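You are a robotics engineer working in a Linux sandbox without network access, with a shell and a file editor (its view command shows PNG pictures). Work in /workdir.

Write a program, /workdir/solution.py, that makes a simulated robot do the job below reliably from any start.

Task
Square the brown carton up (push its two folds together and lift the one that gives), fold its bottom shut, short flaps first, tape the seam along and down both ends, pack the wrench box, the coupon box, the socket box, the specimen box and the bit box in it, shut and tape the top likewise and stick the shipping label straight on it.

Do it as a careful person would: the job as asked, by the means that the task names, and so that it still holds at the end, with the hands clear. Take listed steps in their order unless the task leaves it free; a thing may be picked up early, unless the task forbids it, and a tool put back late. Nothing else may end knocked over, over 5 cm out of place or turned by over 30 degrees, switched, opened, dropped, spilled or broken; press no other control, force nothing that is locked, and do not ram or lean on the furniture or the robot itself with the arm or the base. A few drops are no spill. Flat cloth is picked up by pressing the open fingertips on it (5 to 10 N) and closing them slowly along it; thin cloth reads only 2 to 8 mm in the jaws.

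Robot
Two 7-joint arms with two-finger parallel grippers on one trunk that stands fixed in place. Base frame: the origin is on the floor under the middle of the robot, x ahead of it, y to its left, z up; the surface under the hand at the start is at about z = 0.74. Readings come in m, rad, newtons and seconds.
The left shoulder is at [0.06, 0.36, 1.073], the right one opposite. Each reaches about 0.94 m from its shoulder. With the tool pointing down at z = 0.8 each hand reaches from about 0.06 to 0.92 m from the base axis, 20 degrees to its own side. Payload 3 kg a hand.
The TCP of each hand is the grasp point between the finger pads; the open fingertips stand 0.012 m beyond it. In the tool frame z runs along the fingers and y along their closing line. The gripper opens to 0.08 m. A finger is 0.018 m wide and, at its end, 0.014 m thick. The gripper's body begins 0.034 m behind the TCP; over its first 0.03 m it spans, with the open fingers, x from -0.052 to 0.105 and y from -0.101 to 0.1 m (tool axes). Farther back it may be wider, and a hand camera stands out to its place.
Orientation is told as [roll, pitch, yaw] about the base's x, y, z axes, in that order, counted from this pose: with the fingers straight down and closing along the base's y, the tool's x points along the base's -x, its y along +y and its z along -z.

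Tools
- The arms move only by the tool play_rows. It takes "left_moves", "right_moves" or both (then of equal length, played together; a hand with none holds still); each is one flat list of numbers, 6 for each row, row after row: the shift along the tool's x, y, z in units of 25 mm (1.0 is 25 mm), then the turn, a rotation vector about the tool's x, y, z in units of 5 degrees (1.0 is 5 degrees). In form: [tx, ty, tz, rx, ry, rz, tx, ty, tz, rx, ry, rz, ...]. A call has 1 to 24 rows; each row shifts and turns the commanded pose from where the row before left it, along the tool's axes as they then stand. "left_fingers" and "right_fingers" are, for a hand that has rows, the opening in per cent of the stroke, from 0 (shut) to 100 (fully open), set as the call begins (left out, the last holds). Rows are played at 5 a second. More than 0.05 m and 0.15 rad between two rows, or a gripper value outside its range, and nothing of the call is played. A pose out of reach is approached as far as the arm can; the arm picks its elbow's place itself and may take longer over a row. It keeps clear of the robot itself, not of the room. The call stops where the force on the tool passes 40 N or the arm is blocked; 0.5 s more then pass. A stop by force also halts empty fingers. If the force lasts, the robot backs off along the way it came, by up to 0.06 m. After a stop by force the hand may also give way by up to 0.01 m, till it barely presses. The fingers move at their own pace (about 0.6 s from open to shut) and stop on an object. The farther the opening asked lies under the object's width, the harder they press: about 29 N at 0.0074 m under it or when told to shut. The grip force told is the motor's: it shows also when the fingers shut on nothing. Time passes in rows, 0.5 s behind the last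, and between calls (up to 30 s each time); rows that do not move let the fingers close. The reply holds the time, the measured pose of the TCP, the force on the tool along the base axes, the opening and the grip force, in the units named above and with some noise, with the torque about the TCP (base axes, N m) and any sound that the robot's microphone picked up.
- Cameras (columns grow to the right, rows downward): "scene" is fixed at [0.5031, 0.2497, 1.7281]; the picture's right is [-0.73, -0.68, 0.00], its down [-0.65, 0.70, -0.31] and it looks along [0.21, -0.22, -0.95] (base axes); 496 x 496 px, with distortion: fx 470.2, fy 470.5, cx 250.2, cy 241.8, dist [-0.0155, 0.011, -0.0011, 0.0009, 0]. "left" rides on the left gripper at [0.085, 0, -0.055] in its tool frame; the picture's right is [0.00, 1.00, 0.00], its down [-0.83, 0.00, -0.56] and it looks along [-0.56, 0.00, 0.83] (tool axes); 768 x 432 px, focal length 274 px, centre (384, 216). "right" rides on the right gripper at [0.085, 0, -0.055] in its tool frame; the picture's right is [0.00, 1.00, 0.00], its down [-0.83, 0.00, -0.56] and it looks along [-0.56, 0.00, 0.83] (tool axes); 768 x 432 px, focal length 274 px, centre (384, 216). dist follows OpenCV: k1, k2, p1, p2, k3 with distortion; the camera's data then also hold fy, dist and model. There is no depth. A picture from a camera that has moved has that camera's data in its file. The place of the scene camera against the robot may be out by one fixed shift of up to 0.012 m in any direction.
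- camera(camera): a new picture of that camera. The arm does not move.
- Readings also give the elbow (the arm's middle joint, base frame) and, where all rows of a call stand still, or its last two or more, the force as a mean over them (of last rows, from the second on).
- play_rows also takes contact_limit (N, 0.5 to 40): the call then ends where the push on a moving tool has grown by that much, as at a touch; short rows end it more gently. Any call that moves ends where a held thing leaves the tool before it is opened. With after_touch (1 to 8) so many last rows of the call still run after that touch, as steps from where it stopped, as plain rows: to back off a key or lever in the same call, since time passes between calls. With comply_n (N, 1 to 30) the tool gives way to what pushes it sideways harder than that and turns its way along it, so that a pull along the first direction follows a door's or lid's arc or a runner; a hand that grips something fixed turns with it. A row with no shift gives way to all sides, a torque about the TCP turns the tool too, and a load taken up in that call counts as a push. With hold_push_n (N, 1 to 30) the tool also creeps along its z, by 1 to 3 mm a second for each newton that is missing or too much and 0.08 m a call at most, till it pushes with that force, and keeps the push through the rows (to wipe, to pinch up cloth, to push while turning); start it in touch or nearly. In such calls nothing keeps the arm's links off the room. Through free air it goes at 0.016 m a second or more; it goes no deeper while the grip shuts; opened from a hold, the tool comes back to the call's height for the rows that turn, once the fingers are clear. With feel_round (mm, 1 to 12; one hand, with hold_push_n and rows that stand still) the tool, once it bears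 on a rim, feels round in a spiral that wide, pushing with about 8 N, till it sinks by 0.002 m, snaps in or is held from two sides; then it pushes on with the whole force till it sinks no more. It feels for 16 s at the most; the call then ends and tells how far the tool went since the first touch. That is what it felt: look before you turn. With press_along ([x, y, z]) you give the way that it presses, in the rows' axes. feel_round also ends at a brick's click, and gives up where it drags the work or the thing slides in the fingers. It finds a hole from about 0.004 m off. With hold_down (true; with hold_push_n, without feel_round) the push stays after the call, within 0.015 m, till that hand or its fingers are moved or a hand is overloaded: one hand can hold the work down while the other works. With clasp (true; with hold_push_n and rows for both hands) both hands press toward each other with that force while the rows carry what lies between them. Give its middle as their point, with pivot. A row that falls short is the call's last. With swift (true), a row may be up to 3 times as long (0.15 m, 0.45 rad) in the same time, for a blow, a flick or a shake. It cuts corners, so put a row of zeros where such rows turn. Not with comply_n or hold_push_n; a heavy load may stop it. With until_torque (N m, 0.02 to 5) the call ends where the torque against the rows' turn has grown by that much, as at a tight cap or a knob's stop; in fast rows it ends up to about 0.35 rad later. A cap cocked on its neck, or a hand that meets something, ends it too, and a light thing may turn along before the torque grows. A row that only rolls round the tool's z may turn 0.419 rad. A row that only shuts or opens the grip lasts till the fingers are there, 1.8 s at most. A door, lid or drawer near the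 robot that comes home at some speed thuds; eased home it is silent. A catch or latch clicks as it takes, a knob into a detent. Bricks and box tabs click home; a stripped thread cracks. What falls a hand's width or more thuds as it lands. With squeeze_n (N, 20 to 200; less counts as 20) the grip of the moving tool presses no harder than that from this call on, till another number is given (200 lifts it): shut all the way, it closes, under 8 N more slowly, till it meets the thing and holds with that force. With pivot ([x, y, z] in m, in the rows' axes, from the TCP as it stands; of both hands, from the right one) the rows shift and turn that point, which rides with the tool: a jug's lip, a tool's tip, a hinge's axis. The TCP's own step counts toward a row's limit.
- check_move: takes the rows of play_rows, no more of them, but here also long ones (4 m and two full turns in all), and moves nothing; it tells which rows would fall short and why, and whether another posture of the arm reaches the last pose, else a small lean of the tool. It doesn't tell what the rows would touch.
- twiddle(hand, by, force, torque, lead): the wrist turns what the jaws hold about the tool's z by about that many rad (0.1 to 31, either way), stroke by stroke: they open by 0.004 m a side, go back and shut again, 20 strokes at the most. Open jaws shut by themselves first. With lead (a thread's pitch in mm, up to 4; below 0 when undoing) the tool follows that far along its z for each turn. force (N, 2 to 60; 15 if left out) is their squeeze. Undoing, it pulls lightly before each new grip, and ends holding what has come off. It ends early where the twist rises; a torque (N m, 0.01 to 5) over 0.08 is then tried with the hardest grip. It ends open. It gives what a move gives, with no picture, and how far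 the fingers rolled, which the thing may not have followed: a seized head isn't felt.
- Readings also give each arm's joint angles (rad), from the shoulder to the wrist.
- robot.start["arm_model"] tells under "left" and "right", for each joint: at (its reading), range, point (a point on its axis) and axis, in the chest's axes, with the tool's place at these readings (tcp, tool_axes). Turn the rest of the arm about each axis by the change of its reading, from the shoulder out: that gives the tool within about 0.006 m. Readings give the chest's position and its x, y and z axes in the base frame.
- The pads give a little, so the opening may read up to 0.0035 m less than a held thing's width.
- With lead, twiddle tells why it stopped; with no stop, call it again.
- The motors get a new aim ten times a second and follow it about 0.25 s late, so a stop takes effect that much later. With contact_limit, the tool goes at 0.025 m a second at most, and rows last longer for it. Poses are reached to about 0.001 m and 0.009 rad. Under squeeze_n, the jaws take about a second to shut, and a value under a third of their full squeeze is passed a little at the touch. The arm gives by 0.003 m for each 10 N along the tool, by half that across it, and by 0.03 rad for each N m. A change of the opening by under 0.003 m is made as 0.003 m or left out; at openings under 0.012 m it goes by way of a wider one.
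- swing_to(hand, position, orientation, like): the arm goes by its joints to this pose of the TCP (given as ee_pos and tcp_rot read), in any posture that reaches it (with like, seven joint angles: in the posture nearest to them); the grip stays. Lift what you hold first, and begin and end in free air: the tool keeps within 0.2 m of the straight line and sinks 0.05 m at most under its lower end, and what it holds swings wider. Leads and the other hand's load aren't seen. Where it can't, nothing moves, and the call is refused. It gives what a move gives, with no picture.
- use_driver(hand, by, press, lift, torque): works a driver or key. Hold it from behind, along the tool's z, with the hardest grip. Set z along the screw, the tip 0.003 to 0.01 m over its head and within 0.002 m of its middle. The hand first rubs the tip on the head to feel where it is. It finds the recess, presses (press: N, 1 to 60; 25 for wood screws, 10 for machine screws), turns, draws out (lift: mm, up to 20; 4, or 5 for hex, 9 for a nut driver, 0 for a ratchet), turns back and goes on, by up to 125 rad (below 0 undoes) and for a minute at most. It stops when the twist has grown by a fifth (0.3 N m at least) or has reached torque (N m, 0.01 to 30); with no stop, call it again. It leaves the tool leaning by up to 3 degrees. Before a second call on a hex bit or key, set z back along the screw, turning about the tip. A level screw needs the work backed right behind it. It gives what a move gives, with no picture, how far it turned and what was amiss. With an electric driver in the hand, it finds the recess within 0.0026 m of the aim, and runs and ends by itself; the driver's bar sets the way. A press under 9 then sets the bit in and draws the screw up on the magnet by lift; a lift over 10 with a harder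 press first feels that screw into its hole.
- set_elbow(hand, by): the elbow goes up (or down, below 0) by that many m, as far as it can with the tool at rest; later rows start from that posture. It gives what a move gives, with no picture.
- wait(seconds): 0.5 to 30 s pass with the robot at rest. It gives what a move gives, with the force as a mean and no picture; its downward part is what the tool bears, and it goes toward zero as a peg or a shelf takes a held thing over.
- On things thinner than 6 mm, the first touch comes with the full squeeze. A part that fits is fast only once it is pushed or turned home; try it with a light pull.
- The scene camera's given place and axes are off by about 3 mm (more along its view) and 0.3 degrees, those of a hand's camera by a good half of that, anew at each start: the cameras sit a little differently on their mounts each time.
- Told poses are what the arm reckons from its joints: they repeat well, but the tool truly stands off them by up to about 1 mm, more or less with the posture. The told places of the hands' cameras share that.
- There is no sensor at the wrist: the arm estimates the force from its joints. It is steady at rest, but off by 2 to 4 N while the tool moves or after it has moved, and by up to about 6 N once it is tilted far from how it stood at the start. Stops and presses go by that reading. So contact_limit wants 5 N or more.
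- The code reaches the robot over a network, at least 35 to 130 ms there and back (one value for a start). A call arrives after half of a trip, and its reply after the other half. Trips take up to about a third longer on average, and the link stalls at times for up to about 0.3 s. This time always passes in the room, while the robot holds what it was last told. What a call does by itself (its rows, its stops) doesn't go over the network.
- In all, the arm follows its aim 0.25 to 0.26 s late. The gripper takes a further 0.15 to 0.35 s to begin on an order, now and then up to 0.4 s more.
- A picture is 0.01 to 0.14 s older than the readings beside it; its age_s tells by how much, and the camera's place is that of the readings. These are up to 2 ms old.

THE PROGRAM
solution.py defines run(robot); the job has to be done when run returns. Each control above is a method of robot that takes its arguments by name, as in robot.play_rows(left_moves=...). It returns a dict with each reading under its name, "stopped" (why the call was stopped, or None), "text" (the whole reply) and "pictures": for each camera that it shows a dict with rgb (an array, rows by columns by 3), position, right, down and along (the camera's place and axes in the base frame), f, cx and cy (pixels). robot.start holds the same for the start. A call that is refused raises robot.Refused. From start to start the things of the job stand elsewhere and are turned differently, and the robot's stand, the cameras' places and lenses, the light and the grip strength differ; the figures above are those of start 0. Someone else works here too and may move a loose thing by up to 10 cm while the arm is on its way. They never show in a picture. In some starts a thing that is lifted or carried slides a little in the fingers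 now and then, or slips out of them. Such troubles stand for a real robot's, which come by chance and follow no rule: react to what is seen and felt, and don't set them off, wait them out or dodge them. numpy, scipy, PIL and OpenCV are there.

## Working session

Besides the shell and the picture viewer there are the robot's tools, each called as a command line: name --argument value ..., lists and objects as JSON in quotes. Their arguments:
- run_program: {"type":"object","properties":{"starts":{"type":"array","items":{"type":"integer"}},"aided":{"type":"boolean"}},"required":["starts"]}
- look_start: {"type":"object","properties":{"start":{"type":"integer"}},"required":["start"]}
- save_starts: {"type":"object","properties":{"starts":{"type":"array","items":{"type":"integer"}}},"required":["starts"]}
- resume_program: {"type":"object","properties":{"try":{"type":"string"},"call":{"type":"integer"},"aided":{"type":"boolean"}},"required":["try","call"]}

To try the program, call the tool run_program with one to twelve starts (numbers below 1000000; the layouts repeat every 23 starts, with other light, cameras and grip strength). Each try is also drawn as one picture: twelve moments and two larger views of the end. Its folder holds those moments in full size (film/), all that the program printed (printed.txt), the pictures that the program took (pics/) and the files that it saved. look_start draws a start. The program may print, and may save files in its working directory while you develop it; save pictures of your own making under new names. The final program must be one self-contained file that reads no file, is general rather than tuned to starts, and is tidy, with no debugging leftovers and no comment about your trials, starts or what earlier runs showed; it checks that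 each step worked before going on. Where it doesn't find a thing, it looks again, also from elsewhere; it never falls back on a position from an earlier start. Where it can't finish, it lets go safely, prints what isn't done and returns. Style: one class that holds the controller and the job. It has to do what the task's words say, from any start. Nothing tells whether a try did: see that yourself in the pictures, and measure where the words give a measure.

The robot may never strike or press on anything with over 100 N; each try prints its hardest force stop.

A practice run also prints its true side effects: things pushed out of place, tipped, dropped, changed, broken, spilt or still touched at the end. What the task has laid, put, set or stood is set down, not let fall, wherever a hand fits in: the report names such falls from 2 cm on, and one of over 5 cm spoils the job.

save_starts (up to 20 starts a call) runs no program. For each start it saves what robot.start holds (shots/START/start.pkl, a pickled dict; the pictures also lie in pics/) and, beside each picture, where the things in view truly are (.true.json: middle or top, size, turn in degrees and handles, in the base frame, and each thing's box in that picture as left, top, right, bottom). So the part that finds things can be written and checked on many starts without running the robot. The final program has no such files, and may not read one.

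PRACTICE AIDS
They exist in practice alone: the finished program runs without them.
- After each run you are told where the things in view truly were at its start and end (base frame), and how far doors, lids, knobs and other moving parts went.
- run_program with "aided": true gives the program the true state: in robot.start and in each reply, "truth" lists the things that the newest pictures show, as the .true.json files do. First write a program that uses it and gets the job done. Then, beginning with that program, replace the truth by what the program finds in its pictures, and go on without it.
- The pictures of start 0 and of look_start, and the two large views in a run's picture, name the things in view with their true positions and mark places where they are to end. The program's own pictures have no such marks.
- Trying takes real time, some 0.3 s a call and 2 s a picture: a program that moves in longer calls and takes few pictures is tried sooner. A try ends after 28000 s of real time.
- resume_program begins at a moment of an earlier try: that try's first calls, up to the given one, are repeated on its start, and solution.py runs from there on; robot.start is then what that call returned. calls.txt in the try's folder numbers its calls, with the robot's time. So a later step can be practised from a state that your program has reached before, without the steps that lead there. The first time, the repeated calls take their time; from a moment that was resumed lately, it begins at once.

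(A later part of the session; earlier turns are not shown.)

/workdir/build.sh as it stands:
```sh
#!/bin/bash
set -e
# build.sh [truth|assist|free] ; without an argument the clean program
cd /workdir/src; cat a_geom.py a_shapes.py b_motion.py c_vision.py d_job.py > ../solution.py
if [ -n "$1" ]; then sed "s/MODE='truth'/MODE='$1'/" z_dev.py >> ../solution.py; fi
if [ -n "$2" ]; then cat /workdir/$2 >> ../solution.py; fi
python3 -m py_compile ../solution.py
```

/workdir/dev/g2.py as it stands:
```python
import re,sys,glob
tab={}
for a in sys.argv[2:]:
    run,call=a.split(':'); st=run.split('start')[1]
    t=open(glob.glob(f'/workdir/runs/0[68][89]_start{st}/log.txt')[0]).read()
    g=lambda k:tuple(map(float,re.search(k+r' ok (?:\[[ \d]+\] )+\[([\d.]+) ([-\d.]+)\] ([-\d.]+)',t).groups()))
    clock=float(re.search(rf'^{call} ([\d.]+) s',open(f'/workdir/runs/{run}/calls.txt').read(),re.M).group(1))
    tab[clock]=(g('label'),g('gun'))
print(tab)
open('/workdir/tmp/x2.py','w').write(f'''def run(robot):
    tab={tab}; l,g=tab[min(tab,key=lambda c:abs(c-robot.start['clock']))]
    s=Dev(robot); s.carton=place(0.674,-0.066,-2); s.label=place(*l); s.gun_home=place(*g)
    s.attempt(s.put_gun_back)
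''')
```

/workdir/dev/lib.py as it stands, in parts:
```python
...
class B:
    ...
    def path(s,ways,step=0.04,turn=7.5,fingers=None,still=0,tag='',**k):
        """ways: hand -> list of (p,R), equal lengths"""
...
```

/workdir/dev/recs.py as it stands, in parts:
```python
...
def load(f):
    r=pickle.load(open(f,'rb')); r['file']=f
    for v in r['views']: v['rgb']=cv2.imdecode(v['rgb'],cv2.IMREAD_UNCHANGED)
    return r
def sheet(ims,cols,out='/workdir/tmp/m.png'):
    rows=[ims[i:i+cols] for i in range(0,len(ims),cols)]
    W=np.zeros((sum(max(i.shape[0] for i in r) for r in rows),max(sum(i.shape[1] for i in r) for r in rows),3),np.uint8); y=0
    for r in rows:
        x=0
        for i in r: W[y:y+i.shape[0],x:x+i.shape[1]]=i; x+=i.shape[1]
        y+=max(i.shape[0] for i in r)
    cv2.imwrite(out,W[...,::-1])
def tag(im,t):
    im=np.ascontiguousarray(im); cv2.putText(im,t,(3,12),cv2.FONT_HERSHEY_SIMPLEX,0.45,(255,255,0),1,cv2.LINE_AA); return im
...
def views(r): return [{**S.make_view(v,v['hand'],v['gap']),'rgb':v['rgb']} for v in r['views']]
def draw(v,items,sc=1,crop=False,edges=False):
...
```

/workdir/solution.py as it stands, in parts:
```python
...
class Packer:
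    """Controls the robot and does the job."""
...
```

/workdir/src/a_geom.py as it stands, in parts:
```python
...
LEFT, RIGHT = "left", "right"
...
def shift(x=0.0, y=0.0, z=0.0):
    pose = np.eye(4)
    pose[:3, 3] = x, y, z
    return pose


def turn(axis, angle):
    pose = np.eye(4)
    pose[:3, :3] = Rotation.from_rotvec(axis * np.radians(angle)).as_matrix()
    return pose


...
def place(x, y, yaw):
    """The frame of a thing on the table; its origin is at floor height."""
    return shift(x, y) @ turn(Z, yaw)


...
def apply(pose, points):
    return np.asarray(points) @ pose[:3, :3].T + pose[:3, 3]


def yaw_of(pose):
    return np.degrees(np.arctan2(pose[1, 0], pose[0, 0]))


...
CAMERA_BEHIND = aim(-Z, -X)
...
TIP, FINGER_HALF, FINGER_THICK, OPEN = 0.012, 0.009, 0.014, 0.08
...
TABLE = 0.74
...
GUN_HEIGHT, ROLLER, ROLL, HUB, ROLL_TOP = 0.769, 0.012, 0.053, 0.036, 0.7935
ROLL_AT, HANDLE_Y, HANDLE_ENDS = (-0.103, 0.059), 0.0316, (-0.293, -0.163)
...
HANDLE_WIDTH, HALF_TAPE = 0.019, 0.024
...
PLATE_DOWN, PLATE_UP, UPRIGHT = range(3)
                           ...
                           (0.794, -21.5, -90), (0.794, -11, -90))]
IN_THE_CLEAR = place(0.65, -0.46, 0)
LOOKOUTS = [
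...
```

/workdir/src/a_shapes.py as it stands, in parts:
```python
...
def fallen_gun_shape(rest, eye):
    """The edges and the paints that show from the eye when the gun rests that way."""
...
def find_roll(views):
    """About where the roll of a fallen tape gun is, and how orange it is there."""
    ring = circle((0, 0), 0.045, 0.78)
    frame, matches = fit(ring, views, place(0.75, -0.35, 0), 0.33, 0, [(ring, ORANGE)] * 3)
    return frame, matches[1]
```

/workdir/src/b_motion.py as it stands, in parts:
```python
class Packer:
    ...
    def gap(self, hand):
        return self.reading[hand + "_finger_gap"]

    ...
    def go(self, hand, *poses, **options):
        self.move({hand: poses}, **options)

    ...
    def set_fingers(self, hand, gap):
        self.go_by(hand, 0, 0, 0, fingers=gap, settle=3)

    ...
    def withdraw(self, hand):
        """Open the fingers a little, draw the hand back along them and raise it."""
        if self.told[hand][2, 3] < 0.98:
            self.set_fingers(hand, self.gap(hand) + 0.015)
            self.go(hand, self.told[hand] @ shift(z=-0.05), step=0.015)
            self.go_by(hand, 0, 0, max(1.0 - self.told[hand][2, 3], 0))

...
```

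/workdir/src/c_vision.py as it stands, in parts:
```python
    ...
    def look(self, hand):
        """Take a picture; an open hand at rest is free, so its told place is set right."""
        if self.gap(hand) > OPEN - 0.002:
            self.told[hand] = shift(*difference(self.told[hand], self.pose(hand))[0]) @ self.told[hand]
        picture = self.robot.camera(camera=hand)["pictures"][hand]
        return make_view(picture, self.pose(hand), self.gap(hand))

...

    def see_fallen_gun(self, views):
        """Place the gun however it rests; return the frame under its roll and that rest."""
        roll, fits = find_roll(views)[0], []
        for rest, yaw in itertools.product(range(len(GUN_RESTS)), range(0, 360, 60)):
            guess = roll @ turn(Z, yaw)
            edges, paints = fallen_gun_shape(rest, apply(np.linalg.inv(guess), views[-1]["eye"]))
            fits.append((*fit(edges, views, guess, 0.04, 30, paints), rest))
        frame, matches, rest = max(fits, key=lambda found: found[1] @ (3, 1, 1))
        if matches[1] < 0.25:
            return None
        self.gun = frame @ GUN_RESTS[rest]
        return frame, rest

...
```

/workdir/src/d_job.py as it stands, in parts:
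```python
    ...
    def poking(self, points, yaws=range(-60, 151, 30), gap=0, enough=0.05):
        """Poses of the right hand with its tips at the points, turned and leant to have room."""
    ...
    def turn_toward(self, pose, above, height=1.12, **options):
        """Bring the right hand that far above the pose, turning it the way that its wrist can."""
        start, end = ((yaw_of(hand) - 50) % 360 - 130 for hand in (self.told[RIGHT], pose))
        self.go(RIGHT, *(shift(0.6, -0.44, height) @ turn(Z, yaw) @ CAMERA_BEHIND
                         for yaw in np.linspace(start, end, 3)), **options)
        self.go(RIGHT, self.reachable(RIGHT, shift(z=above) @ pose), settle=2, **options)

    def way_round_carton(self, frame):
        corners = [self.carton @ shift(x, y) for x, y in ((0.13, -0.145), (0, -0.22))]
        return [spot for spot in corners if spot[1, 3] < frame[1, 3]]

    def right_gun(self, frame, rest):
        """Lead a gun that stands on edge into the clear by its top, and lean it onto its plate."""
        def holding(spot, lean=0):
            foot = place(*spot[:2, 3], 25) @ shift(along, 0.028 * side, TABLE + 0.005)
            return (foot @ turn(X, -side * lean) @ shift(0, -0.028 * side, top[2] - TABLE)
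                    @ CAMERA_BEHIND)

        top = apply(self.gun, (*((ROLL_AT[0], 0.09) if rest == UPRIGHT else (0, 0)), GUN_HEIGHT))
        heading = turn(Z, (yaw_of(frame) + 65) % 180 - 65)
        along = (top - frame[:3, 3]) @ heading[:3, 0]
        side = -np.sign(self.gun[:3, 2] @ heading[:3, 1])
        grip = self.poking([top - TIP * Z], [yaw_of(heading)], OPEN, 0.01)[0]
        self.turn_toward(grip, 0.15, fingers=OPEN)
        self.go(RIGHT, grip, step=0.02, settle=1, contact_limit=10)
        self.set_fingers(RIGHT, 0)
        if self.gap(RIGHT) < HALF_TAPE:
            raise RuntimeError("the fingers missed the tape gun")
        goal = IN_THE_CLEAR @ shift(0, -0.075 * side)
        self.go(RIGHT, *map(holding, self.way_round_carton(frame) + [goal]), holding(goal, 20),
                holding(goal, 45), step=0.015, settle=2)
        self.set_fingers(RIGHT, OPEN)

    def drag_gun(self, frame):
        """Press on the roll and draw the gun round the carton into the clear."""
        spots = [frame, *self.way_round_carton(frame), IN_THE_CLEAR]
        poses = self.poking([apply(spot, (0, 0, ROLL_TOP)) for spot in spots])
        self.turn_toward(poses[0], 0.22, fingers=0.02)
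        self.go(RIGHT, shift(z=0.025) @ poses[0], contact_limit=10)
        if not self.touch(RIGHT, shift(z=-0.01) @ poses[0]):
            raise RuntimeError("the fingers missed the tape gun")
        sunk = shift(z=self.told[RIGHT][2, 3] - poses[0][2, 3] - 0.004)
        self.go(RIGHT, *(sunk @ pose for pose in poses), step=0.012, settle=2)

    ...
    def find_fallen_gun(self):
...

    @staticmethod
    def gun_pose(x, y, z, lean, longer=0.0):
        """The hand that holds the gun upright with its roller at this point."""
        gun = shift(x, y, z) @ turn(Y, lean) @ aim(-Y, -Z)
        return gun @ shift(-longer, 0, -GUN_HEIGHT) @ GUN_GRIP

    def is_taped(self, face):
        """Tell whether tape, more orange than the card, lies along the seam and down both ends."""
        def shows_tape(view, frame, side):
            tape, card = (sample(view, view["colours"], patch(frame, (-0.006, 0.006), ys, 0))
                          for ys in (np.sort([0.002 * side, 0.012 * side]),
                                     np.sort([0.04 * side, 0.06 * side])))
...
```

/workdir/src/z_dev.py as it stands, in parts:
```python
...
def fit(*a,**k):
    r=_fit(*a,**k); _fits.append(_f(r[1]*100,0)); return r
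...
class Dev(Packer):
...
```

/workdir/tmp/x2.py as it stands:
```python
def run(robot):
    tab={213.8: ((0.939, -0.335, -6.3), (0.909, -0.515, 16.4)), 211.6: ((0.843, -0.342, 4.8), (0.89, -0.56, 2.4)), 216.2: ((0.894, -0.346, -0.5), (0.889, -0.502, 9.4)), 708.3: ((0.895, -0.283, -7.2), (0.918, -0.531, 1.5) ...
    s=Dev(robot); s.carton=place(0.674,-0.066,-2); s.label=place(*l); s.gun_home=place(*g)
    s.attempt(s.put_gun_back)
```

```bash
cd /workdir && python3 - <<'EOF'
import sys,re; sys.path.insert(0,'dev'); from ed import sub
s=open('src/d_job.py').read()
a=s.index('    def right_gun(self, frame, rest):'); b=s.index('    def drag_gun(self, frame):')
sub('d_job.py',s[a:b],'''    def right_gun(self, frame, rest):
        """Lead a gun that stands on edge into the clear by its top, and lean it onto its plate."""
        def gripping():
            point = apply(frame, top) - TIP * Z
            return self.poking([point], [yaw_of(frame @ ahead)], OPEN, 0.01)[0]

        def holding(spot, lean=0):
            foot = place(*spot[:2, 3], 25) @ shift(top @ ahead[:3, 0], 0.028 * side, TABLE + 0.003)
            return (foot @ turn(X, -side * lean) @ shift(0, -0.028 * side, top[2] - TABLE)
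                    @ CAMERA_BEHIND)

        top = apply(GUN_RESTS[rest], (*GUN_TOPS[rest != UPRIGHT], GUN_HEIGHT))
        ahead = turn(Z, 0 if -65 < yaw_of(frame) < 115 else 180)
        side = -np.sign(GUN_RESTS[rest][:3, 2] @ ahead[:3, 1])
        self.turn_toward(gripping(), 0.1, fingers=OPEN)
        frame = self.fit_fallen_gun([self.look(RIGHT)], rest, frame, 0.02, 12)[0]
        self.go(RIGHT, shift(z=0.05) @ gripping())
        self.go(RIGHT, gripping(), step=0.02, settle=1, contact_limit=10)
        self.set_fingers(RIGHT, 0)
        if self.gap(RIGHT) < HALF_TAPE:
            raise RuntimeError("the fingers missed the tape gun")
        goal = IN_THE_CLEAR @ shift(0, -0.075 * side)
        self.go(RIGHT, *map(holding, self.way_round_carton(frame) + [goal]), holding(goal, 20),
                holding(goal, 45), step=0.015, settle=2)
        self.set_fingers(RIGHT, OPEN)

''')
sub('a_geom.py','IN_THE_CLEAR =','GUN_TOPS = (ROLL_AT[0], 0.09), (-0.004, 0.004)\nIN_THE_CLEAR =')
s=open('src/c_vision.py').read()
a=s.index('    def see_fallen_gun('); b=s.index('        frame, matches, rest = max(fits')
sub('c_vision.py',s[a:b],'''    @staticmethod
    def fit_fallen_gun(views, rest, guess, *reach):
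        edges, paints = fallen_gun_shape(rest, apply(np.linalg.inv(guess), views[-1]["eye"]))
        return *fit(edges, views, guess, *reach, paints), rest

    def see_fallen_gun(self, views):
        """Place the gun however it rests; return the frame under its roll and that rest."""
        roll = find_roll(views)[0]
        fits = [self.fit_fallen_gun(views, rest, roll @ turn(Z, yaw), 0.04, 30)
                for rest in range(len(GUN_RESTS)) for yaw in range(0, 360, 60)]
''')
EOF
cat >> tmp/x2.py <<'EOF'
_rg=Dev.right_gun
def rg(s,*a):
    sf=s.set_fingers
    def sf2(h,g):
        if g==0: s.look(h)
        sf(h,g)
    s.set_fingers=sf2
    try: _rg(s,*a)
    finally: del s.set_fingers; s.look(RIGHT); s.withdraw(RIGHT); s.find_fallen_gun(); raise KeyboardInterrupt
Dev.right_gun=rg
_run=run
def run(robot):
    try: _run(robot)
    except KeyboardInterrupt: pass
EOF
./build.sh dev tmp/x2.py; python3 --version
```

```text
Python 3.13.15
```

resume_program --try "078_start54" --call 93

```text
start 54: the program ran to its end; ended at 316 s after 29 calls; force stops 0; side effects: sp carton back bottom is still touched; sp carton front bottom is still touched; picture: runs/094_start54/film.png
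truly, at the start (base frame, m): brown carton middle [0.752, -0.014, 0.742], turned -92.0 degrees; wrench box middle [0.783, 0.326, 0.751], turned 4.0 degrees; brown carton inside top [0.71, -0.013, 0.818], turned -92.0 degrees; coupon box middle [0.72, 0.206, 0.752], turned -85.0 degrees; socket box middle [0.625, 0.268, 0.756], turned -79.0 degrees; specimen box middle [0.816, 0.222, 0.755], turned -81.0 degrees; bit box middle [0.883, 0.13, 0.754], turned -111.0 degrees; shipping label middle [0.843, -0.338, 0.815], turned -85.0 degrees; brown carton back bottom flap middle [0.66, -0.161, 0.751], turned to 0.0 degrees (shut 90.0, open 0.0); brown carton back wall middle [0.746, -0.164, 0.751], turned to 178.0 degrees (shut 90.0, open 0.0); brown carton left bottom flap middle [0.671, 0.019, 0.748], turned to 0.0 degrees (shut 90.0, open 0.0); brown carton back top flap middle [0.833, -0.167, 0.751], turned to 0.0 degrees (shut 90.0, open 0.0); label feeder middle [0.876, -0.335, 0.777], turned -85.0 degrees; brown carton left wall middle [0.753, 0.016, 0.748], turned to 2.0 degrees (shut 90.0, open 0.0); brown carton front bottom flap middle [0.666, -0.011, 0.742], turned to 0.0 degrees (shut 90.0, open 0.0); red tape gun middle [0.748, -0.513, 0.769], turned 3.0 degrees
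truly, at the end (base frame, m): brown carton middle [0.668, 0.025, 0.864], turned -173.0 degrees; wrench box middle [0.783, 0.326, 0.751], turned 4.0 degrees; brown carton inside top [0.677, -0.052, 0.906], turned -173.0 degrees; coupon box middle [0.72, 0.206, 0.752], turned -85.0 degrees; socket box middle [0.625, 0.268, 0.756], turned -79.0 degrees; specimen box middle [0.816, 0.222, 0.755], turned -81.0 degrees; bit box middle [0.883, 0.13, 0.754], turned -111.0 degrees; shipping label middle [0.843, -0.338, 0.815], turned -85.0 degrees; brown carton right bottom flap middle [0.606, -0.062, 0.907], turned to 91.3 degrees (shut 90.0, open 0.0); brown carton back bottom flap middle [0.675, -0.091, 0.913], turned to 88.3 degrees (shut 90.0, open 0.0); brown carton right wall middle [0.568, -0.065, 0.864], turned to 87.4 degrees (shut 90.0, open 0.0); brown carton front bottom flap middle [0.672, -0.013, 0.913], turned to 88.2 degrees (shut 90.0, open 0.0); brown carton back wall middle [0.68, -0.129, 0.864], turned to 92.6 degrees (shut 90.0, open 0.0); brown carton left bottom flap middle [0.742, -0.042, 0.908], turned to 90.6 degrees (shut 90.0, open 0.0); brown carton right top flap middle [0.568, -0.065, 0.781], turned to -0.0 degrees (shut 90.0, open 0.0); brown carton back top flap middle [0.68, -0.128, 0.778], turned to 1.2 degrees (shut 90.0, open 0.0)
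truly, parts that move: brown carton back bottom flap turns from 90 (shut) to 0 (open) degrees: 0 at the start, 0 to 88.7 on the way, 88.3 at the end; brown carton back wall turns from 90 (shut) to 0 (open) degrees: 178 at the start, 92.6 to 178 on the way, 92.6 at the end; brown carton left bottom flap turns from 90 (shut) to 0 (open) degrees: 0 at the start, 0 to 90.7 on the way, 90.6 at the end; brown carton back top flap turns from 90 (shut) to 0 (open) degrees: 0 at the start, 0 to 1.3 on the way, 1.2 at the end; brown carton left wall turns from 90 (shut) to 0 (open) degrees: 2 at the start, 2 to 2 on the way, 2 at the end; brown carton front bottom flap turns from 90 (shut) to 0 (open) degrees: 0 at the start, 0 to 88.6 on the way, 88.2 at the end; brown carton right bottom flap turns from 90 (shut) to 0 (open) degrees: 91.4 at the start, 91.3 to 91.4 on the way, 91.3 at the end; brown carton right wall turns from 90 (shut) to 0 (open) degrees: 87.4 at the start, 87.4 to 87.4 on the way, 87.4 at the end
G0; 6 no fallen gun
12 fallen 3 [0.774 -0.285] -137 None
29 fallen 3 [0.762 -0.263] -135 None
```

```bash
cd /workdir && d=094_start54; cut -c1-130 runs/$d/log.txt | tail -18; cat > tmp/h7.py <<'EOF'
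import sys,glob; sys.path.insert(0,'/workdir/dev')
from recs import *
from solution import *
fs=sorted(glob.glob(f'runs/{sys.argv[1]}*/look*'))[int(sys.argv[2]):]
fr=place(*eval(sys.argv[3])); rest=int(sys.argv[4]); ims=[]
for i,f in enumerate(fs[:6]):
    v=views(load(f))[0]
    if 'right_gun' in f:
        fr2,m,_=Packer.fit_fallen_gun([v],rest,fr,0.02,12); print(fr2[:2,3],yaw_of(fr2),m)
        e=fallen_gun_shape(rest,apply(np.linalg.inv(fr),v['eye']))[0]
        ims.append(tag(draw(v,[(e,fr,(255,0,0)),(e,fr2,(0,255,0))],1.5)[:432,250:900],f[-25:]))
    else: ims.append(tag(v['rgb'][::-1,::-1][:,60:710],f[-25:]))
sheet(ims,2)
EOF
python3 tmp/h7.py 094 3 0.774,-0.285,-137 3
```

```text
12 find_fallen_gun:1163 look right
13 turn_toward:1075 291s r e[-0.5 -0.8 0.3] F[3 -1 -0] g80.0/0 q[-0.5 -0.0 0.4 2.0 0.0 1.2 -0.9]
14 turn_toward:1077 293s r e[-0.6 -0.1 -0.1] F[4 -1 0] g80.0/0 q[-0.4 0.5 0.5 1.7 -0.2 1.0 -0.6]
15 right_gun:1098 look right
16 right_gun:1099 295s r e[-0.2 -0.2 0.4] F[3 -1 0] g80.0/0 q[-0.3 0.6 0.4 1.7 -0.3 1.0 -0.6]
17 right_gun:1100 298s r e[-0.4 -0.5 -0.1] F[4 -0 1] g80.0/0 q[-0.3 0.7 0.4 1.7 -0.3 0.9 -0.6]
18 sf2:1760 look right
19 sf2:1761 301s r e[0.1 1.6 2.3] F[0 0 5] g12.1/22 q[-0.3 0.7 0.4 1.7 -0.3 0.9 -0.6]
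20 rg:1764 look right
21 withdraw:547 304s r e[0.2 1.4 2.3] F[2 1 0] g26.7/0 q[-0.3 0.7 0.4 1.7 -0.3 0.9 -0.6]
22 withdraw:548 305s r e[0.6 0.3 0.9] F[4 1 -1] g26.7/0 q[-0.3 0.6 0.4 1.7 -0.3 1.0 -0.6]
23 withdraw:549 306s r e[0.5 0.1 0.2] F[4 -1 2] g26.7/0 q[-0.4 0.5 0.5 1.6 -0.2 1.1 -0.6]
24 turn_toward:1075 310s r e[0.5 0.8 0.6] F[2 0 0] g79.6/0 q[-0.6 -0.0 0.4 2.0 0.0 1.2 -0.2]
25 turn_toward:1077 311s r e[0.5 -0.2 0.2] F[2 1 1] g79.6/0 q[-0.5 -0.2 0.4 2.2 0.1 1.1 -0.1]
26 unwind:1670 unwind [-0.5 -0.2 0.4 2.2 0.1 1.1 -0.1] [-0.1 -0.1 0.1 2.2 0.0 1.1 -0.1] (np.float64(0.0005830951894845895), np.flo
27 find_fallen_gun:1158 look right
28 find_fallen_gun:1162 316s r e[-0.1 1.0 -0.1] F[2 0 2] g79.6/0 q[-0.1 0.6 0.1 1.3 -0.1 1.2 -0.8]
29 find_fallen_gun:1163 look right
[ 0.7855 -0.2845] -134.14982859678827 [0.07754011 0.67658684 0.45049425]
```

View /workdir/tmp/m.png

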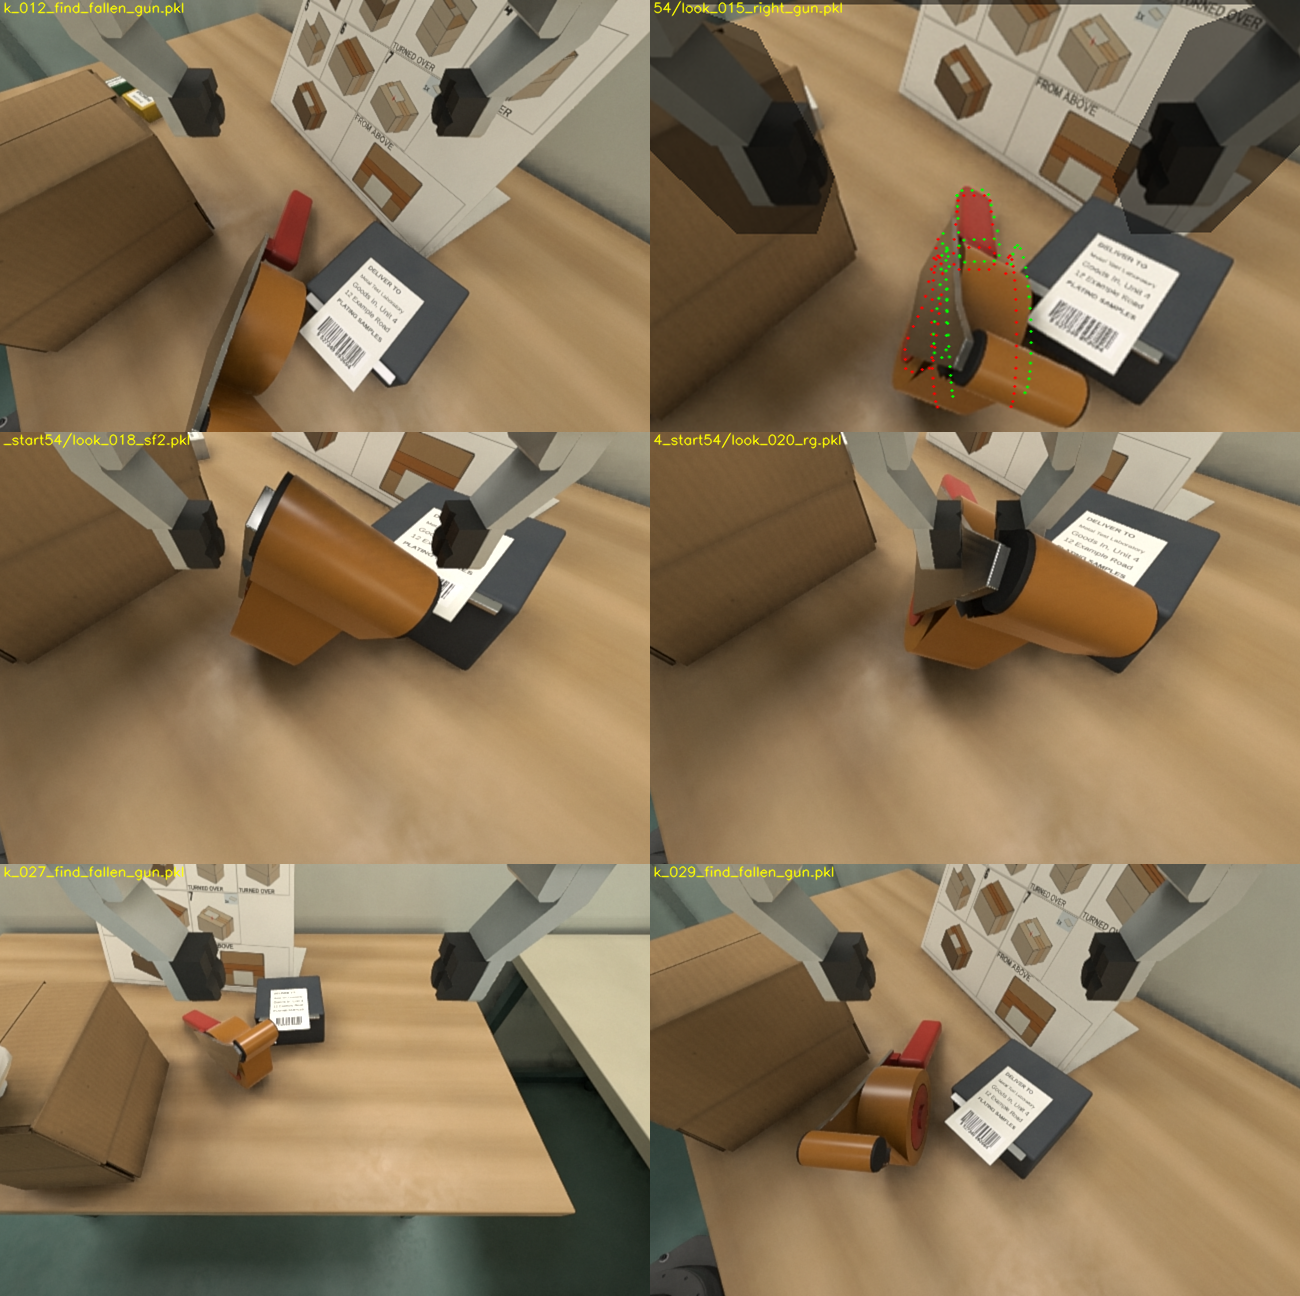

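```bash
cd /workdir && python3 - <<'EOF'
import sys,re; sys.path.insert(0,'dev'); from ed import sub
s=open('src/d_job.py').read()
a=s.index('    def right_gun(self, frame, rest):'); b=s.index('    def drag_gun(self, frame):')
sub('d_job.py',s[a:b],'''    def right_gun(self, frame, rest):
        """Lead a gun that stands on edge into the clear, and lean it over onto its plate."""
        def holding(spot, lean=0):
            foot = place(*spot[:2, 3], 25) @ shift(top @ ahead[:3, 0], 0.028 * side, TABLE + 0.003)
            return (foot @ turn(X, -side * lean) @ shift(0, -0.028 * side, top[2] - TABLE)
                    @ CAMERA_BEHIND)

        top = apply(GUN_RESTS[rest], ROLL_RIM if rest == UPRIGHT else PLATE_RIM)
        ahead = turn(Z, 0 if -65 < yaw_of(frame) < 115 else 180)
        side = -np.sign(GUN_RESTS[rest][:3, 2] @ ahead[:3, 1])
        grip = self.poking([apply(frame, top) - TIP * Z], [yaw_of(frame @ ahead)], OPEN, 0.01)[0]
        self.turn_toward(grip, 0.15, fingers=OPEN)
        self.go(RIGHT, grip, step=0.02, settle=1, contact_limit=10)
        self.set_fingers(RIGHT, 0)
        if self.gap(RIGHT) < 0.001:
            raise RuntimeError("the fingers missed the tape gun")
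        goal = IN_THE_CLEAR @ shift(0, -0.075 * side)
        self.go(RIGHT, *map(holding, self.way_round_carton(frame) + [goal]), holding(goal, 20),
                holding(goal, 45), step=0.015, settle=2)
        self.set_fingers(RIGHT, OPEN)

''')
sub('a_geom.py','GUN_TOPS = (ROLL_AT[0], 0.09), (-0.004, 0.004)\n','ROLL_RIM, PLATE_RIM = (ROLL_AT[0], 0.09, GUN_HEIGHT), (-0.04, 0.016, 0.758)\n')
s=open('src/c_vision.py').read()
a=s.index('    @staticmethod\n    def fit_fallen_gun('); b=s.index('        frame, matches, rest = max(fits')
sub('c_vision.py',s[a:b],'''    def see_fallen_gun(self, views):
        """Place the gun however it rests; return the frame under its roll and that rest."""
        roll, fits = find_roll(views)[0], []
        for rest, yaw in itertools.product(range(len(GUN_RESTS)), range(0, 360, 60)):
            guess = roll @ turn(Z, yaw)
            edges, paints = fallen_gun_shape(rest, apply(np.linalg.inv(guess), views[-1]["eye"]))
            fits.append((*fit(edges, views, guess, 0.04, 30, paints), rest))
''')
EOF
./build.sh dev tmp/x2.py
```

```text
(no output)
```

resume_program --try "078_start54" --call 93

```text
start 54: the program ran to its end; ended at 334 s after 34 calls; force stops 0; side effects: sp carton back bottom is still touched; sp carton front bottom is still touched; picture: runs/095_start54/film.png
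truly, at the start (base frame, m): brown carton middle [0.752, -0.014, 0.742], turned -92.0 degrees; wrench box middle [0.783, 0.326, 0.751], turned 4.0 degrees; brown carton inside top [0.71, -0.013, 0.818], turned -92.0 degrees; coupon box middle [0.72, 0.206, 0.752], turned -85.0 degrees; socket box middle [0.625, 0.268, 0.756], turned -79.0 degrees; specimen box middle [0.816, 0.222, 0.755], turned -81.0 degrees; bit box middle [0.883, 0.13, 0.754], turned -111.0 degrees; shipping label middle [0.843, -0.338, 0.815], turned -85.0 degrees; brown carton back bottom flap middle [0.66, -0.161, 0.751], turned to 0.0 degrees (shut 90.0, open 0.0); brown carton back wall middle [0.746, -0.164, 0.751], turned to 178.0 degrees (shut 90.0, open 0.0); brown carton left bottom flap middle [0.671, 0.019, 0.748], turned to 0.0 degrees (shut 90.0, open 0.0); brown carton back top flap middle [0.833, -0.167, 0.751], turned to 0.0 degrees (shut 90.0, open 0.0); label feeder middle [0.876, -0.335, 0.777], turned -85.0 degrees; brown carton left wall middle [0.753, 0.016, 0.748], turned to 2.0 degrees (shut 90.0, open 0.0); brown carton front bottom flap middle [0.666, -0.011, 0.742], turned to 0.0 degrees (shut 90.0, open 0.0); red tape gun middle [0.748, -0.513, 0.769], turned 3.0 degrees
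truly, at the end (base frame, m): brown carton middle [0.668, 0.025, 0.864], turned -173.0 degrees; wrench box middle [0.783, 0.326, 0.751], turned 4.0 degrees; brown carton inside top [0.677, -0.051, 0.906], turned -173.0 degrees; coupon box middle [0.72, 0.206, 0.752], turned -85.0 degrees; socket box middle [0.625, 0.268, 0.756], turned -79.0 degrees; specimen box middle [0.816, 0.222, 0.755], turned -81.0 degrees; bit box middle [0.883, 0.13, 0.754], turned -111.0 degrees; shipping label middle [0.845, -0.339, 0.82], turned -84.0 degrees; brown carton right bottom flap middle [0.606, -0.062, 0.907], turned to 91.3 degrees (shut 90.0, open 0.0); brown carton back bottom flap middle [0.675, -0.09, 0.913], turned to 88.4 degrees (shut 90.0, open 0.0); brown carton right wall middle [0.568, -0.065, 0.864], turned to 87.4 degrees (shut 90.0, open 0.0); brown carton front bottom flap middle [0.672, -0.013, 0.913], turned to 88.2 degrees (shut 90.0, open 0.0); brown carton back wall middle [0.68, -0.128, 0.864], turned to 92.6 degrees (shut 90.0, open 0.0); brown carton left bottom flap middle [0.742, -0.042, 0.908], turned to 90.6 degrees (shut 90.0, open 0.0); brown carton right top flap middle [0.568, -0.064, 0.781], turned to -0.0 degrees (shut 90.0, open 0.0); brown carton back top flap middle [0.68, -0.128, 0.778], turned to 0.9 degrees (shut 90.0, open 0.0)
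truly, parts that move: brown carton back bottom flap turns from 90 (shut) to 0 (open) degrees: 0 at the start, 0 to 88.7 on the way, 88.4 at the end; brown carton back wall turns from 90 (shut) to 0 (open) degrees: 178 at the start, 92.6 to 178 on the way, 92.6 at the end; brown carton left bottom flap turns from 90 (shut) to 0 (open) degrees: 0 at the start, 0 to 90.7 on the way, 90.6 at the end; brown carton back top flap turns from 90 (shut) to 0 (open) degrees: 0 at the start, 0 to 1.1 on the way, 0.9 at the end; brown carton left wall turns from 90 (shut) to 0 (open) degrees: 2 at the start, 2 to 87.4 on the way, 87.4 at the end; brown carton front bottom flap turns from 90 (shut) to 0 (open) degrees: 0 at the start, 0 to 88.6 on the way, 88.2 at the end; brown carton right bottom flap turns from 90 (shut) to 0 (open) degrees: 91.4 at the start, 91.3 to 91.4 on the way, 91.3 at the end; brown carton right wall turns from 90 (shut) to 0 (open) degrees: 87.4 at the start, 87.4 to 87.4 on the way, 87.4 at the end
G0; 6 no fallen gun
12 fallen 3 [0.777 -0.289] -135 None
34 fallen 0 [0.622 -0.453] -168 None
```

resume_program --try "087_start35" --call 93

```text
start 35: the program ran to its end; ended at 305 s after 28 calls; force stops 0; side effects: sp carton back bottom is still touched; sp carton front bottom is still touched; picture: runs/096_start35/film.png
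truly, at the start (base frame, m): brown carton middle [0.72, -0.01, 0.742], turned -90.0 degrees; wrench box middle [0.755, 0.295, 0.751], turned 1.0 degrees; brown carton inside top [0.678, -0.01, 0.818], turned -90.0 degrees; coupon box middle [0.71, 0.195, 0.752], turned -92.0 degrees; socket box middle [0.625, 0.195, 0.756], turned -87.0 degrees; specimen box middle [0.79, 0.195, 0.755], turned -86.0 degrees; bit box middle [0.87, 0.195, 0.754], turned -93.0 degrees; shipping label middle [0.893, -0.345, 0.815], turned -90.0 degrees; brown carton back bottom flap middle [0.634, -0.16, 0.751], turned to 0.0 degrees (shut 90.0, open 0.0); brown carton back wall middle [0.72, -0.16, 0.751], turned to 178.0 degrees (shut 90.0, open 0.0); brown carton back top flap middle [0.806, -0.16, 0.751], turned to 0.0 degrees (shut 90.0, open 0.0); brown carton front bottom flap middle [0.634, -0.01, 0.742], turned to 0.0 degrees (shut 90.0, open 0.0); brown carton left bottom flap middle [0.638, 0.02, 0.748], turned to 0.0 degrees (shut 90.0, open 0.0); brown carton left wall middle [0.72, 0.02, 0.748], turned to 2.0 degrees (shut 90.0, open 0.0); brown carton front top flap middle [0.806, -0.01, 0.742], turned to 0.0 degrees (shut 90.0, open 0.0); red tape gun middle [0.744, -0.476, 0.769], turned 10.0 degrees
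truly, at the end (base frame, m): brown carton middle [0.665, -0.034, 0.864], turned 125.0 degrees; wrench box middle [0.755, 0.295, 0.751], turned 1.0 degrees; brown carton inside top [0.602, -0.078, 0.906], turned 125.0 degrees; coupon box middle [0.71, 0.195, 0.752], turned -92.0 degrees; socket box middle [0.625, 0.195, 0.756], turned -87.0 degrees; specimen box middle [0.79, 0.195, 0.755], turned -86.0 degrees; bit box middle [0.87, 0.195, 0.754], turned -93.0 degrees; shipping label middle [0.893, -0.345, 0.815], turned -90.0 degrees; brown carton front bottom flap middle [0.633, -0.056, 0.912], turned to 90.4 degrees (shut 90.0, open 0.0); brown carton back bottom flap middle [0.566, -0.095, 0.912], turned to 90.3 degrees (shut 90.0, open 0.0); brown carton right bottom flap middle [0.559, -0.02, 0.906], turned to 93.1 degrees (shut 90.0, open 0.0); brown carton left bottom flap middle [0.641, -0.131, 0.906], turned to 93.0 degrees (shut 90.0, open 0.0); brown carton back wall middle [0.535, -0.117, 0.864], turned to 92.6 degrees (shut 90.0, open 0.0); brown carton right wall middle [0.539, 0.012, 0.864], turned to 87.4 degrees (shut 90.0, open 0.0); brown carton left wall middle [0.661, -0.163, 0.864], turned to 87.4 degrees (shut 90.0, open 0.0); brown carton back top flap middle [0.536, -0.116, 0.778], turned to 1.9 degrees (shut 90.0, open 0.0)
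truly, parts that move: brown carton back bottom flap turns from 90 (shut) to 0 (open) degrees: 0 at the start, 0 to 90.3 on the way, 90.3 at the end; brown carton back wall turns from 90 (shut) to 0 (open) degrees: 178 at the start, 91.7 to 178 on the way, 92.6 at the end; brown carton back top flap turns from 90 (shut) to 0 (open) degrees: 0 at the start, 0 to 2.2 on the way, 1.9 at the end; brown carton front bottom flap turns from 90 (shut) to 0 (open) degrees: 0 at the start, 0 to 90.4 on the way, 90.4 at the end; brown carton left bottom flap turns from 90 (shut) to 0 (open) degrees: 0 at the start, 0 to 93.1 on the way, 93 at the end; brown carton left wall turns from 90 (shut) to 0 (open) degrees: 2 at the start, 2 to 88.2 on the way, 87.4 at the end; brown carton front top flap turns from 90 (shut) to 0 (open) degrees: 0 at the start, 0 to 2 on the way, 1.9 at the end; brown carton right bottom flap turns from 90 (shut) to 0 (open) degrees: 93.3 at the start, 93.1 to 93.3 on the way, 93.1 at the end
G0; 6 fallen 3 [0.854 -0.207] 176 None
28 fallen 0 [0.621 -0.460] -170 None
```

```bash
cd /workdir && python3 - <<'EOF'
import sys,re; sys.path.insert(0,'dev'); from ed import sub
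sub('d_job.py','''        self.go(RIGHT, *map(holding, self.way_round_carton(frame) + [goal]), holding(goal, 20),
                holding(goal, 45), step=0.015, settle=2)
''','''        way = [grip, *map(holding, self.way_round_carton(frame)), holding(goal)]
        self.go(RIGHT, *(shift(z=0.05) @ pose for pose in way), holding(goal, 20), holding(goal, 45),
                step=0.015, settle=2)
''')
EOF
python3 dev/g2.py 0 089_start121:87 078_start54:93 087_start35:93 085_start47:308 >/dev/null; ./build.sh dev tmp/x2.py
```

```text
(no output)
```

resume_program --try "087_start35" --call 93

```text
start 35: the program ran to its end; ended at 442 s after 62 calls; force stops 0; side effects: sp carton back bottom is still touched; sp carton front bottom is still touched; picture: runs/097_start35/film.png
truly, at the start (base frame, m): brown carton middle [0.72, -0.01, 0.742], turned -90.0 degrees; wrench box middle [0.755, 0.295, 0.751], turned 1.0 degrees; brown carton inside top [0.678, -0.01, 0.818], turned -90.0 degrees; coupon box middle [0.71, 0.195, 0.752], turned -92.0 degrees; socket box middle [0.625, 0.195, 0.756], turned -87.0 degrees; specimen box middle [0.79, 0.195, 0.755], turned -86.0 degrees; bit box middle [0.87, 0.195, 0.754], turned -93.0 degrees; shipping label middle [0.893, -0.345, 0.815], turned -90.0 degrees; brown carton back bottom flap middle [0.634, -0.16, 0.751], turned to 0.0 degrees (shut 90.0, open 0.0); brown carton back wall middle [0.72, -0.16, 0.751], turned to 178.0 degrees (shut 90.0, open 0.0); brown carton back top flap middle [0.806, -0.16, 0.751], turned to 0.0 degrees (shut 90.0, open 0.0); brown carton front bottom flap middle [0.634, -0.01, 0.742], turned to 0.0 degrees (shut 90.0, open 0.0); brown carton left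 bottom flap middle [0.638, 0.02, 0.748], turned to 0.0 degrees (shut 90.0, open 0.0); brown carton left wall middle [0.72, 0.02, 0.748], turned to 2.0 degrees (shut 90.0, open 0.0); brown carton front top flap middle [0.806, -0.01, 0.742], turned to 0.0 degrees (shut 90.0, open 0.0); red tape gun middle [0.744, -0.476, 0.769], turned 10.0 degrees
truly, at the end (base frame, m): brown carton middle [0.68, 0.009, 0.864], turned 179.0 degrees; wrench box middle [0.755, 0.295, 0.751], turned 1.0 degrees; brown carton inside top [0.678, -0.068, 0.906], turned 179.0 degrees; coupon box middle [0.71, 0.195, 0.752], turned -92.0 degrees; socket box middle [0.625, 0.195, 0.756], turned -87.0 degrees; specimen box middle [0.79, 0.195, 0.755], turned -86.0 degrees; bit box middle [0.87, 0.195, 0.754], turned -93.0 degrees; shipping label middle [0.893, -0.345, 0.815], turned -90.0 degrees; brown carton right bottom flap middle [0.607, -0.068, 0.906], turned to 93.1 degrees (shut 90.0, open 0.0); brown carton right wall middle [0.569, -0.066, 0.864], turned to 88.1 degrees (shut 90.0, open 0.0); brown carton back bottom flap middle [0.673, -0.107, 0.913], turned to 89.4 degrees (shut 90.0, open 0.0); brown carton front bottom flap middle [0.679, -0.029, 0.912], turned to 89.6 degrees (shut 90.0, open 0.0); brown carton back wall middle [0.673, -0.145, 0.864], turned to 91.9 degrees (shut 90.0, open 0.0); brown carton left bottom flap middle [0.745, -0.068, 0.906], turned to 92.9 degrees (shut 90.0, open 0.0); brown carton right top flap middle [0.569, -0.066, 0.781], turned to -0.0 degrees (shut 90.0, open 0.0); brown carton back top flap middle [0.673, -0.143, 0.778], turned to 2.1 degrees (shut 90.0, open 0.0)
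truly, parts that move: brown carton back bottom flap turns from 90 (shut) to 0 (open) degrees: 0 at the start, 0 to 89.9 on the way, 89.4 at the end; brown carton back wall turns from 90 (shut) to 0 (open) degrees: 178 at the start, 91.7 to 178 on the way, 91.9 at the end; brown carton back top flap turns from 90 (shut) to 0 (open) degrees: 0 at the start, 0 to 2.3 on the way, 2.1 at the end; brown carton front bottom flap turns from 90 (shut) to 0 (open) degrees: 0 at the start, 0 to 90.2 on the way, 89.6 at the end; brown carton left bottom flap turns from 90 (shut) to 0 (open) degrees: 0 at the start, 0 to 93.1 on the way, 92.9 at the end; brown carton left wall turns from 90 (shut) to 0 (open) degrees: 2 at the start, 2 to 88.2 on the way, 88.2 at the end; brown carton front top flap turns from 90 (shut) to 0 (open) degrees: 0 at the start, 0 to 0 on the way, 0 at the end; brown carton right bottom flap turns from 90 (shut) to 0 (open) degrees: 93.3 at the start, 93.1 to 93.3 on the way, 93.1 at the end
G0; 6 fallen 3 [0.854 -0.206] 176 None
26 fallen 0 [0.617 -0.470] -171 None
48 fallen 0 [0.647 -0.463] -0 None
m [38 163]
```

resume_program --try "085_start47" --call 308

```text
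start 47: the program ran to its end; ended at 883 s after 45 calls; force stops 0; side effects: none; picture: runs/098_start47/film.png
truly, at the start (base frame, m): brown carton middle [0.737, -0.024, 0.742], turned -96.0 degrees; wrench box middle [0.685, 0.309, 0.751], turned -6.0 degrees; brown carton inside top [0.695, -0.02, 0.818], turned -96.0 degrees; coupon box middle [0.706, 0.167, 0.752], turned -84.0 degrees; socket box middle [0.604, 0.187, 0.756], turned -60.0 degrees; specimen box middle [0.796, 0.221, 0.755], turned -93.0 degrees; bit box middle [0.884, 0.154, 0.754], turned -110.0 degrees; shipping label middle [0.898, -0.281, 0.815], turned -98.0 degrees; brown carton back bottom flap middle [0.636, -0.164, 0.751], turned to 0.0 degrees (shut 90.0, open 0.0); brown carton right bottom flap middle [0.637, -0.195, 0.744], turned to -0.0 degrees (shut 90.0, open 0.0); brown carton front bottom flap middle [0.651, -0.015, 0.742], turned to 0.0 degrees (shut 90.0, open 0.0); brown carton back wall middle [0.722, -0.173, 0.751], turned to 178.0 degrees (shut 90.0, open 0.0); brown carton left bottom flap middle [0.658, 0.014, 0.748], turned to 0.0 degrees (shut 90.0, open 0.0); brown carton left wall middle [0.74, 0.006, 0.748], turned to 2.0 degrees (shut 90.0, open 0.0); brown carton back top flap middle [0.808, -0.182, 0.751], turned to 0.0 degrees (shut 90.0, open 0.0)
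truly, at the end (base frame, m): brown carton middle [0.67, 0.014, 0.79], turned 1.0 degrees; wrench box middle [0.697, -0.092, 0.758], turned 1.0 degrees; brown carton inside top [0.672, -0.063, 0.748], turned 1.0 degrees; coupon box middle [0.627, -0.04, 0.759], turned -177.0 degrees; socket box middle [0.723, -0.043, 0.763], turned 3.0 degrees; specimen box middle [0.661, -0.092, 0.784], turned -179.0 degrees; bit box middle [0.71, -0.037, 0.793], turned 2.0 degrees; shipping label middle [0.898, -0.281, 0.815], turned -98.0 degrees; brown carton front top flap middle [0.671, -0.024, 0.838], turned to 90.3 degrees (shut 90.0, open 0.0); brown carton left top flap middle [0.604, -0.064, 0.834], turned to 90.0 degrees (shut 90.0, open 0.0); brown carton right top flap middle [0.742, -0.062, 0.834], turned to 90.0 degrees (shut 90.0, open 0.0); red tape gun middle [0.78, -0.486, 0.769], turned 1.0 degrees; brown carton back top flap middle [0.675, -0.102, 0.838], turned to 90.2 degrees (shut 90.0, open 0.0); brown carton front bottom flap middle [0.671, -0.024, 0.742], turned to 90.0 degrees (shut 90.0, open 0.0); brown carton left wall middle [0.566, -0.066, 0.79], turned to 89.0 degrees (shut 90.0, open 0.0); brown carton right wall middle [0.78, -0.061, 0.79], turned to 89.0 degrees (shut 90.0, open 0.0)
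truly, parts that move: brown carton back bottom flap turns from 90 (shut) to 0 (open) degrees: 0 at the start, -2.2 to 90.4 on the way, 90 at the end; brown carton right bottom flap turns from 90 (shut) to 0 (open) degrees: -0 at the start, -0 to 151 on the way, 89.7 at the end; brown carton front bottom flap turns from 90 (shut) to 0 (open) degrees: 0 at the start, 0 to 90.4 on the way, 90 at the end; brown carton back wall turns from 90 (shut) to 0 (open) degrees: 178 at the start, 45 to 178 on the way, 91 at the end; brown carton left bottom flap turns from 90 (shut) to 0 (open) degrees: 0 at the start, 0 to 153.6 on the way, 89.7 at the end; brown carton left wall turns from 90 (shut) to 0 (open) degrees: 2 at the start, 2 to 135 on the way, 89 at the end; brown carton back top flap turns from 90 (shut) to 0 (open) degrees: 0 at the start, -141.2 to 90.3 on the way, 90.2 at the end; brown carton left top flap turns from 90 (shut) to 0 (open) degrees: 0 at the start, 0 to 113.4 on the way, 90 at the end
G3; 9 fallen 2 [0.818 -0.527] 9 None
25 no fallen gun
31 fallen 0 [0.630 -0.474] 28 None
m [70 155]
```

```bash
cd /workdir && rm -rf tmp/src_098 && cp -r src tmp/src_098 && ./build.sh dev && cat > tmp/e1.py <<'EOF'
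import sys,glob; sys.path.insert(0,'/workdir/dev')
from recs import *
from PIL import Image
ims=[]
for d in sorted(glob.glob(f'runs/{sys.argv[1]}_*')):
    fs=sorted(glob.glob(d+'/pics/*.png'),key=lambda f:int(f.split('/')[-1].split('_')[0]))
    f=[f for f in fs if 'left' in f][-1]
    im=np.array(Image.open(f).convert('RGB'))[::-1,::-1][60:330,214:554]
    ims.append(tag(im,d[5:]))
sheet(ims,4)
EOF
ls runs/089_start115/pics | tail -5; python3 tmp/e1.py 089; python3 tmp/t1.py 089 2>&1 | awk '{print}' | cut -c1-140 | grep end | awk '{printf "%s%s", $0, (NR%4?" |":"\n")}' | sed 's/  end//g' ; python3 tmp/e1.py 089
```

```text
389_right.png
390_left.json
390_left.png
391_right.json
391_right.png
 180 [0.5, 0.49, 0.47, 0.47, 0.46, 0.34] | 0 [0.36, 0.39, 0.41, 0.41, 0.39, 0.06] | 180 [0.53, 0.51, 0.51, 0.51, 0.5, 0.52] | 0 [0.45, 0.41, 0.4, 0.38, 0.38, 0.36]
 180 [0.46, 0.45, 0.43, 0.41, 0.39, 0.22] | 0 [0.31, 0.32, 0.34, 0.35, 0.35, 0.04] | 180 [0.48, 0.46, 0.43, 0.43, 0.43, 0.45] | 0 [0.37, 0.35, 0.34, 0.33, 0.31, 0.3]
 180 [0.39, 0.36, 0.35, 0.33, 0.23, 0.0] | 0 [0.34, 0.35, 0.36, 0.36, 0.37, 0.12] | 180 [0.42, 0.4, 0.39, 0.38, 0.39, 0.46] | 0 [0.43, 0.15, -0.0, 0.18, 0.35, 0.35]
 180 [0.44, 0.42, 0.4, 0.4, 0.38, 0.33] | 0 [0.32, 0.34, 0.36, 0.37, 0.37, 0.1] | 180 [0.43, 0.41, 0.4, 0.4, 0.41, 0.47] | 0 [0.57, 0.39, 0.37, 0.36, 0.36, 0.35]
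 180 [0.46, 0.42, 0.41, 0.4, 0.38, 0.16] | 0 [0.27, 0.28, 0.28, 0.33, 0.29, 0.08] | 180 [0.44, 0.41, 0.41, 0.42, 0.42, 0.45] | 0 [0.36, 0.36, 0.35, 0.35, 0.33, 0.31]
 180 [0.4, 0.38, 0.36, 0.36, 0.33, 0.05] | 0 [0.33, 0.33, 0.34, 0.36, 0.37, 0.34] | 180 [0.37, 0.36, 0.36, 0.35, 0.37, 0.47] | 0 [0.42, 0.38, 0.35, 0.35, 0.33, 0.32]
 180 [0.45, 0.43, 0.42, 0.41, 0.4, 0.18] | 0 [0.29, 0.31, 0.32, 0.33, 0.34, 0.26] | 180 [0.41, 0.44, 0.42, 0.43, 0.43, 0.44] | 0 [0.37, 0.33, 0.33, 0.32, 0.31, 0.29]
 180 [0.37, 0.35, 0.35, 0.34, 0.31, 0.09] | 0 [0.22, 0.26, 0.29, 0.33, 0.34, 0.16] | 180 [0.4, 0.39, 0.38, 0.37, 0.38, 0.44] | 0 [0.46, 0.37, 0.36, 0.35, 0.34, 0.33]
 180 [0.55, 0.54, 0.53, 0.53, 0.52, 0.49] | 0 [0.43, 0.43, 0.42, 0.45, 0.47, 0.43] | 180 [0.42, 0.54, 0.54, 0.53, 0.53, 0.54] | 0 [0.5, 0.41, 0.39, 0.38, 0.38, 0.37]
 180 [0.4, 0.37, 0.35, 0.34, 0.2, 0.0] | 0 [0.37, 0.36, 0.38, 0.39, 0.39, 0.32] | 180 [0.37, 0.35, 0.35, 0.34, 0.36, 0.44] | 0 [0.44, 0.33, 0.32, 0.31, 0.3, 0.3]
 180 [0.47, 0.45, 0.43, 0.43, 0.41, 0.14] | 0 [0.37, 0.37, 0.37, 0.38, 0.39, 0.26] | 180 [0.47, 0.45, 0.45, 0.45, 0.45, 0.47] | 0 [0.37, 0.35, 0.34, 0.33, 0.31, 0.29]
```

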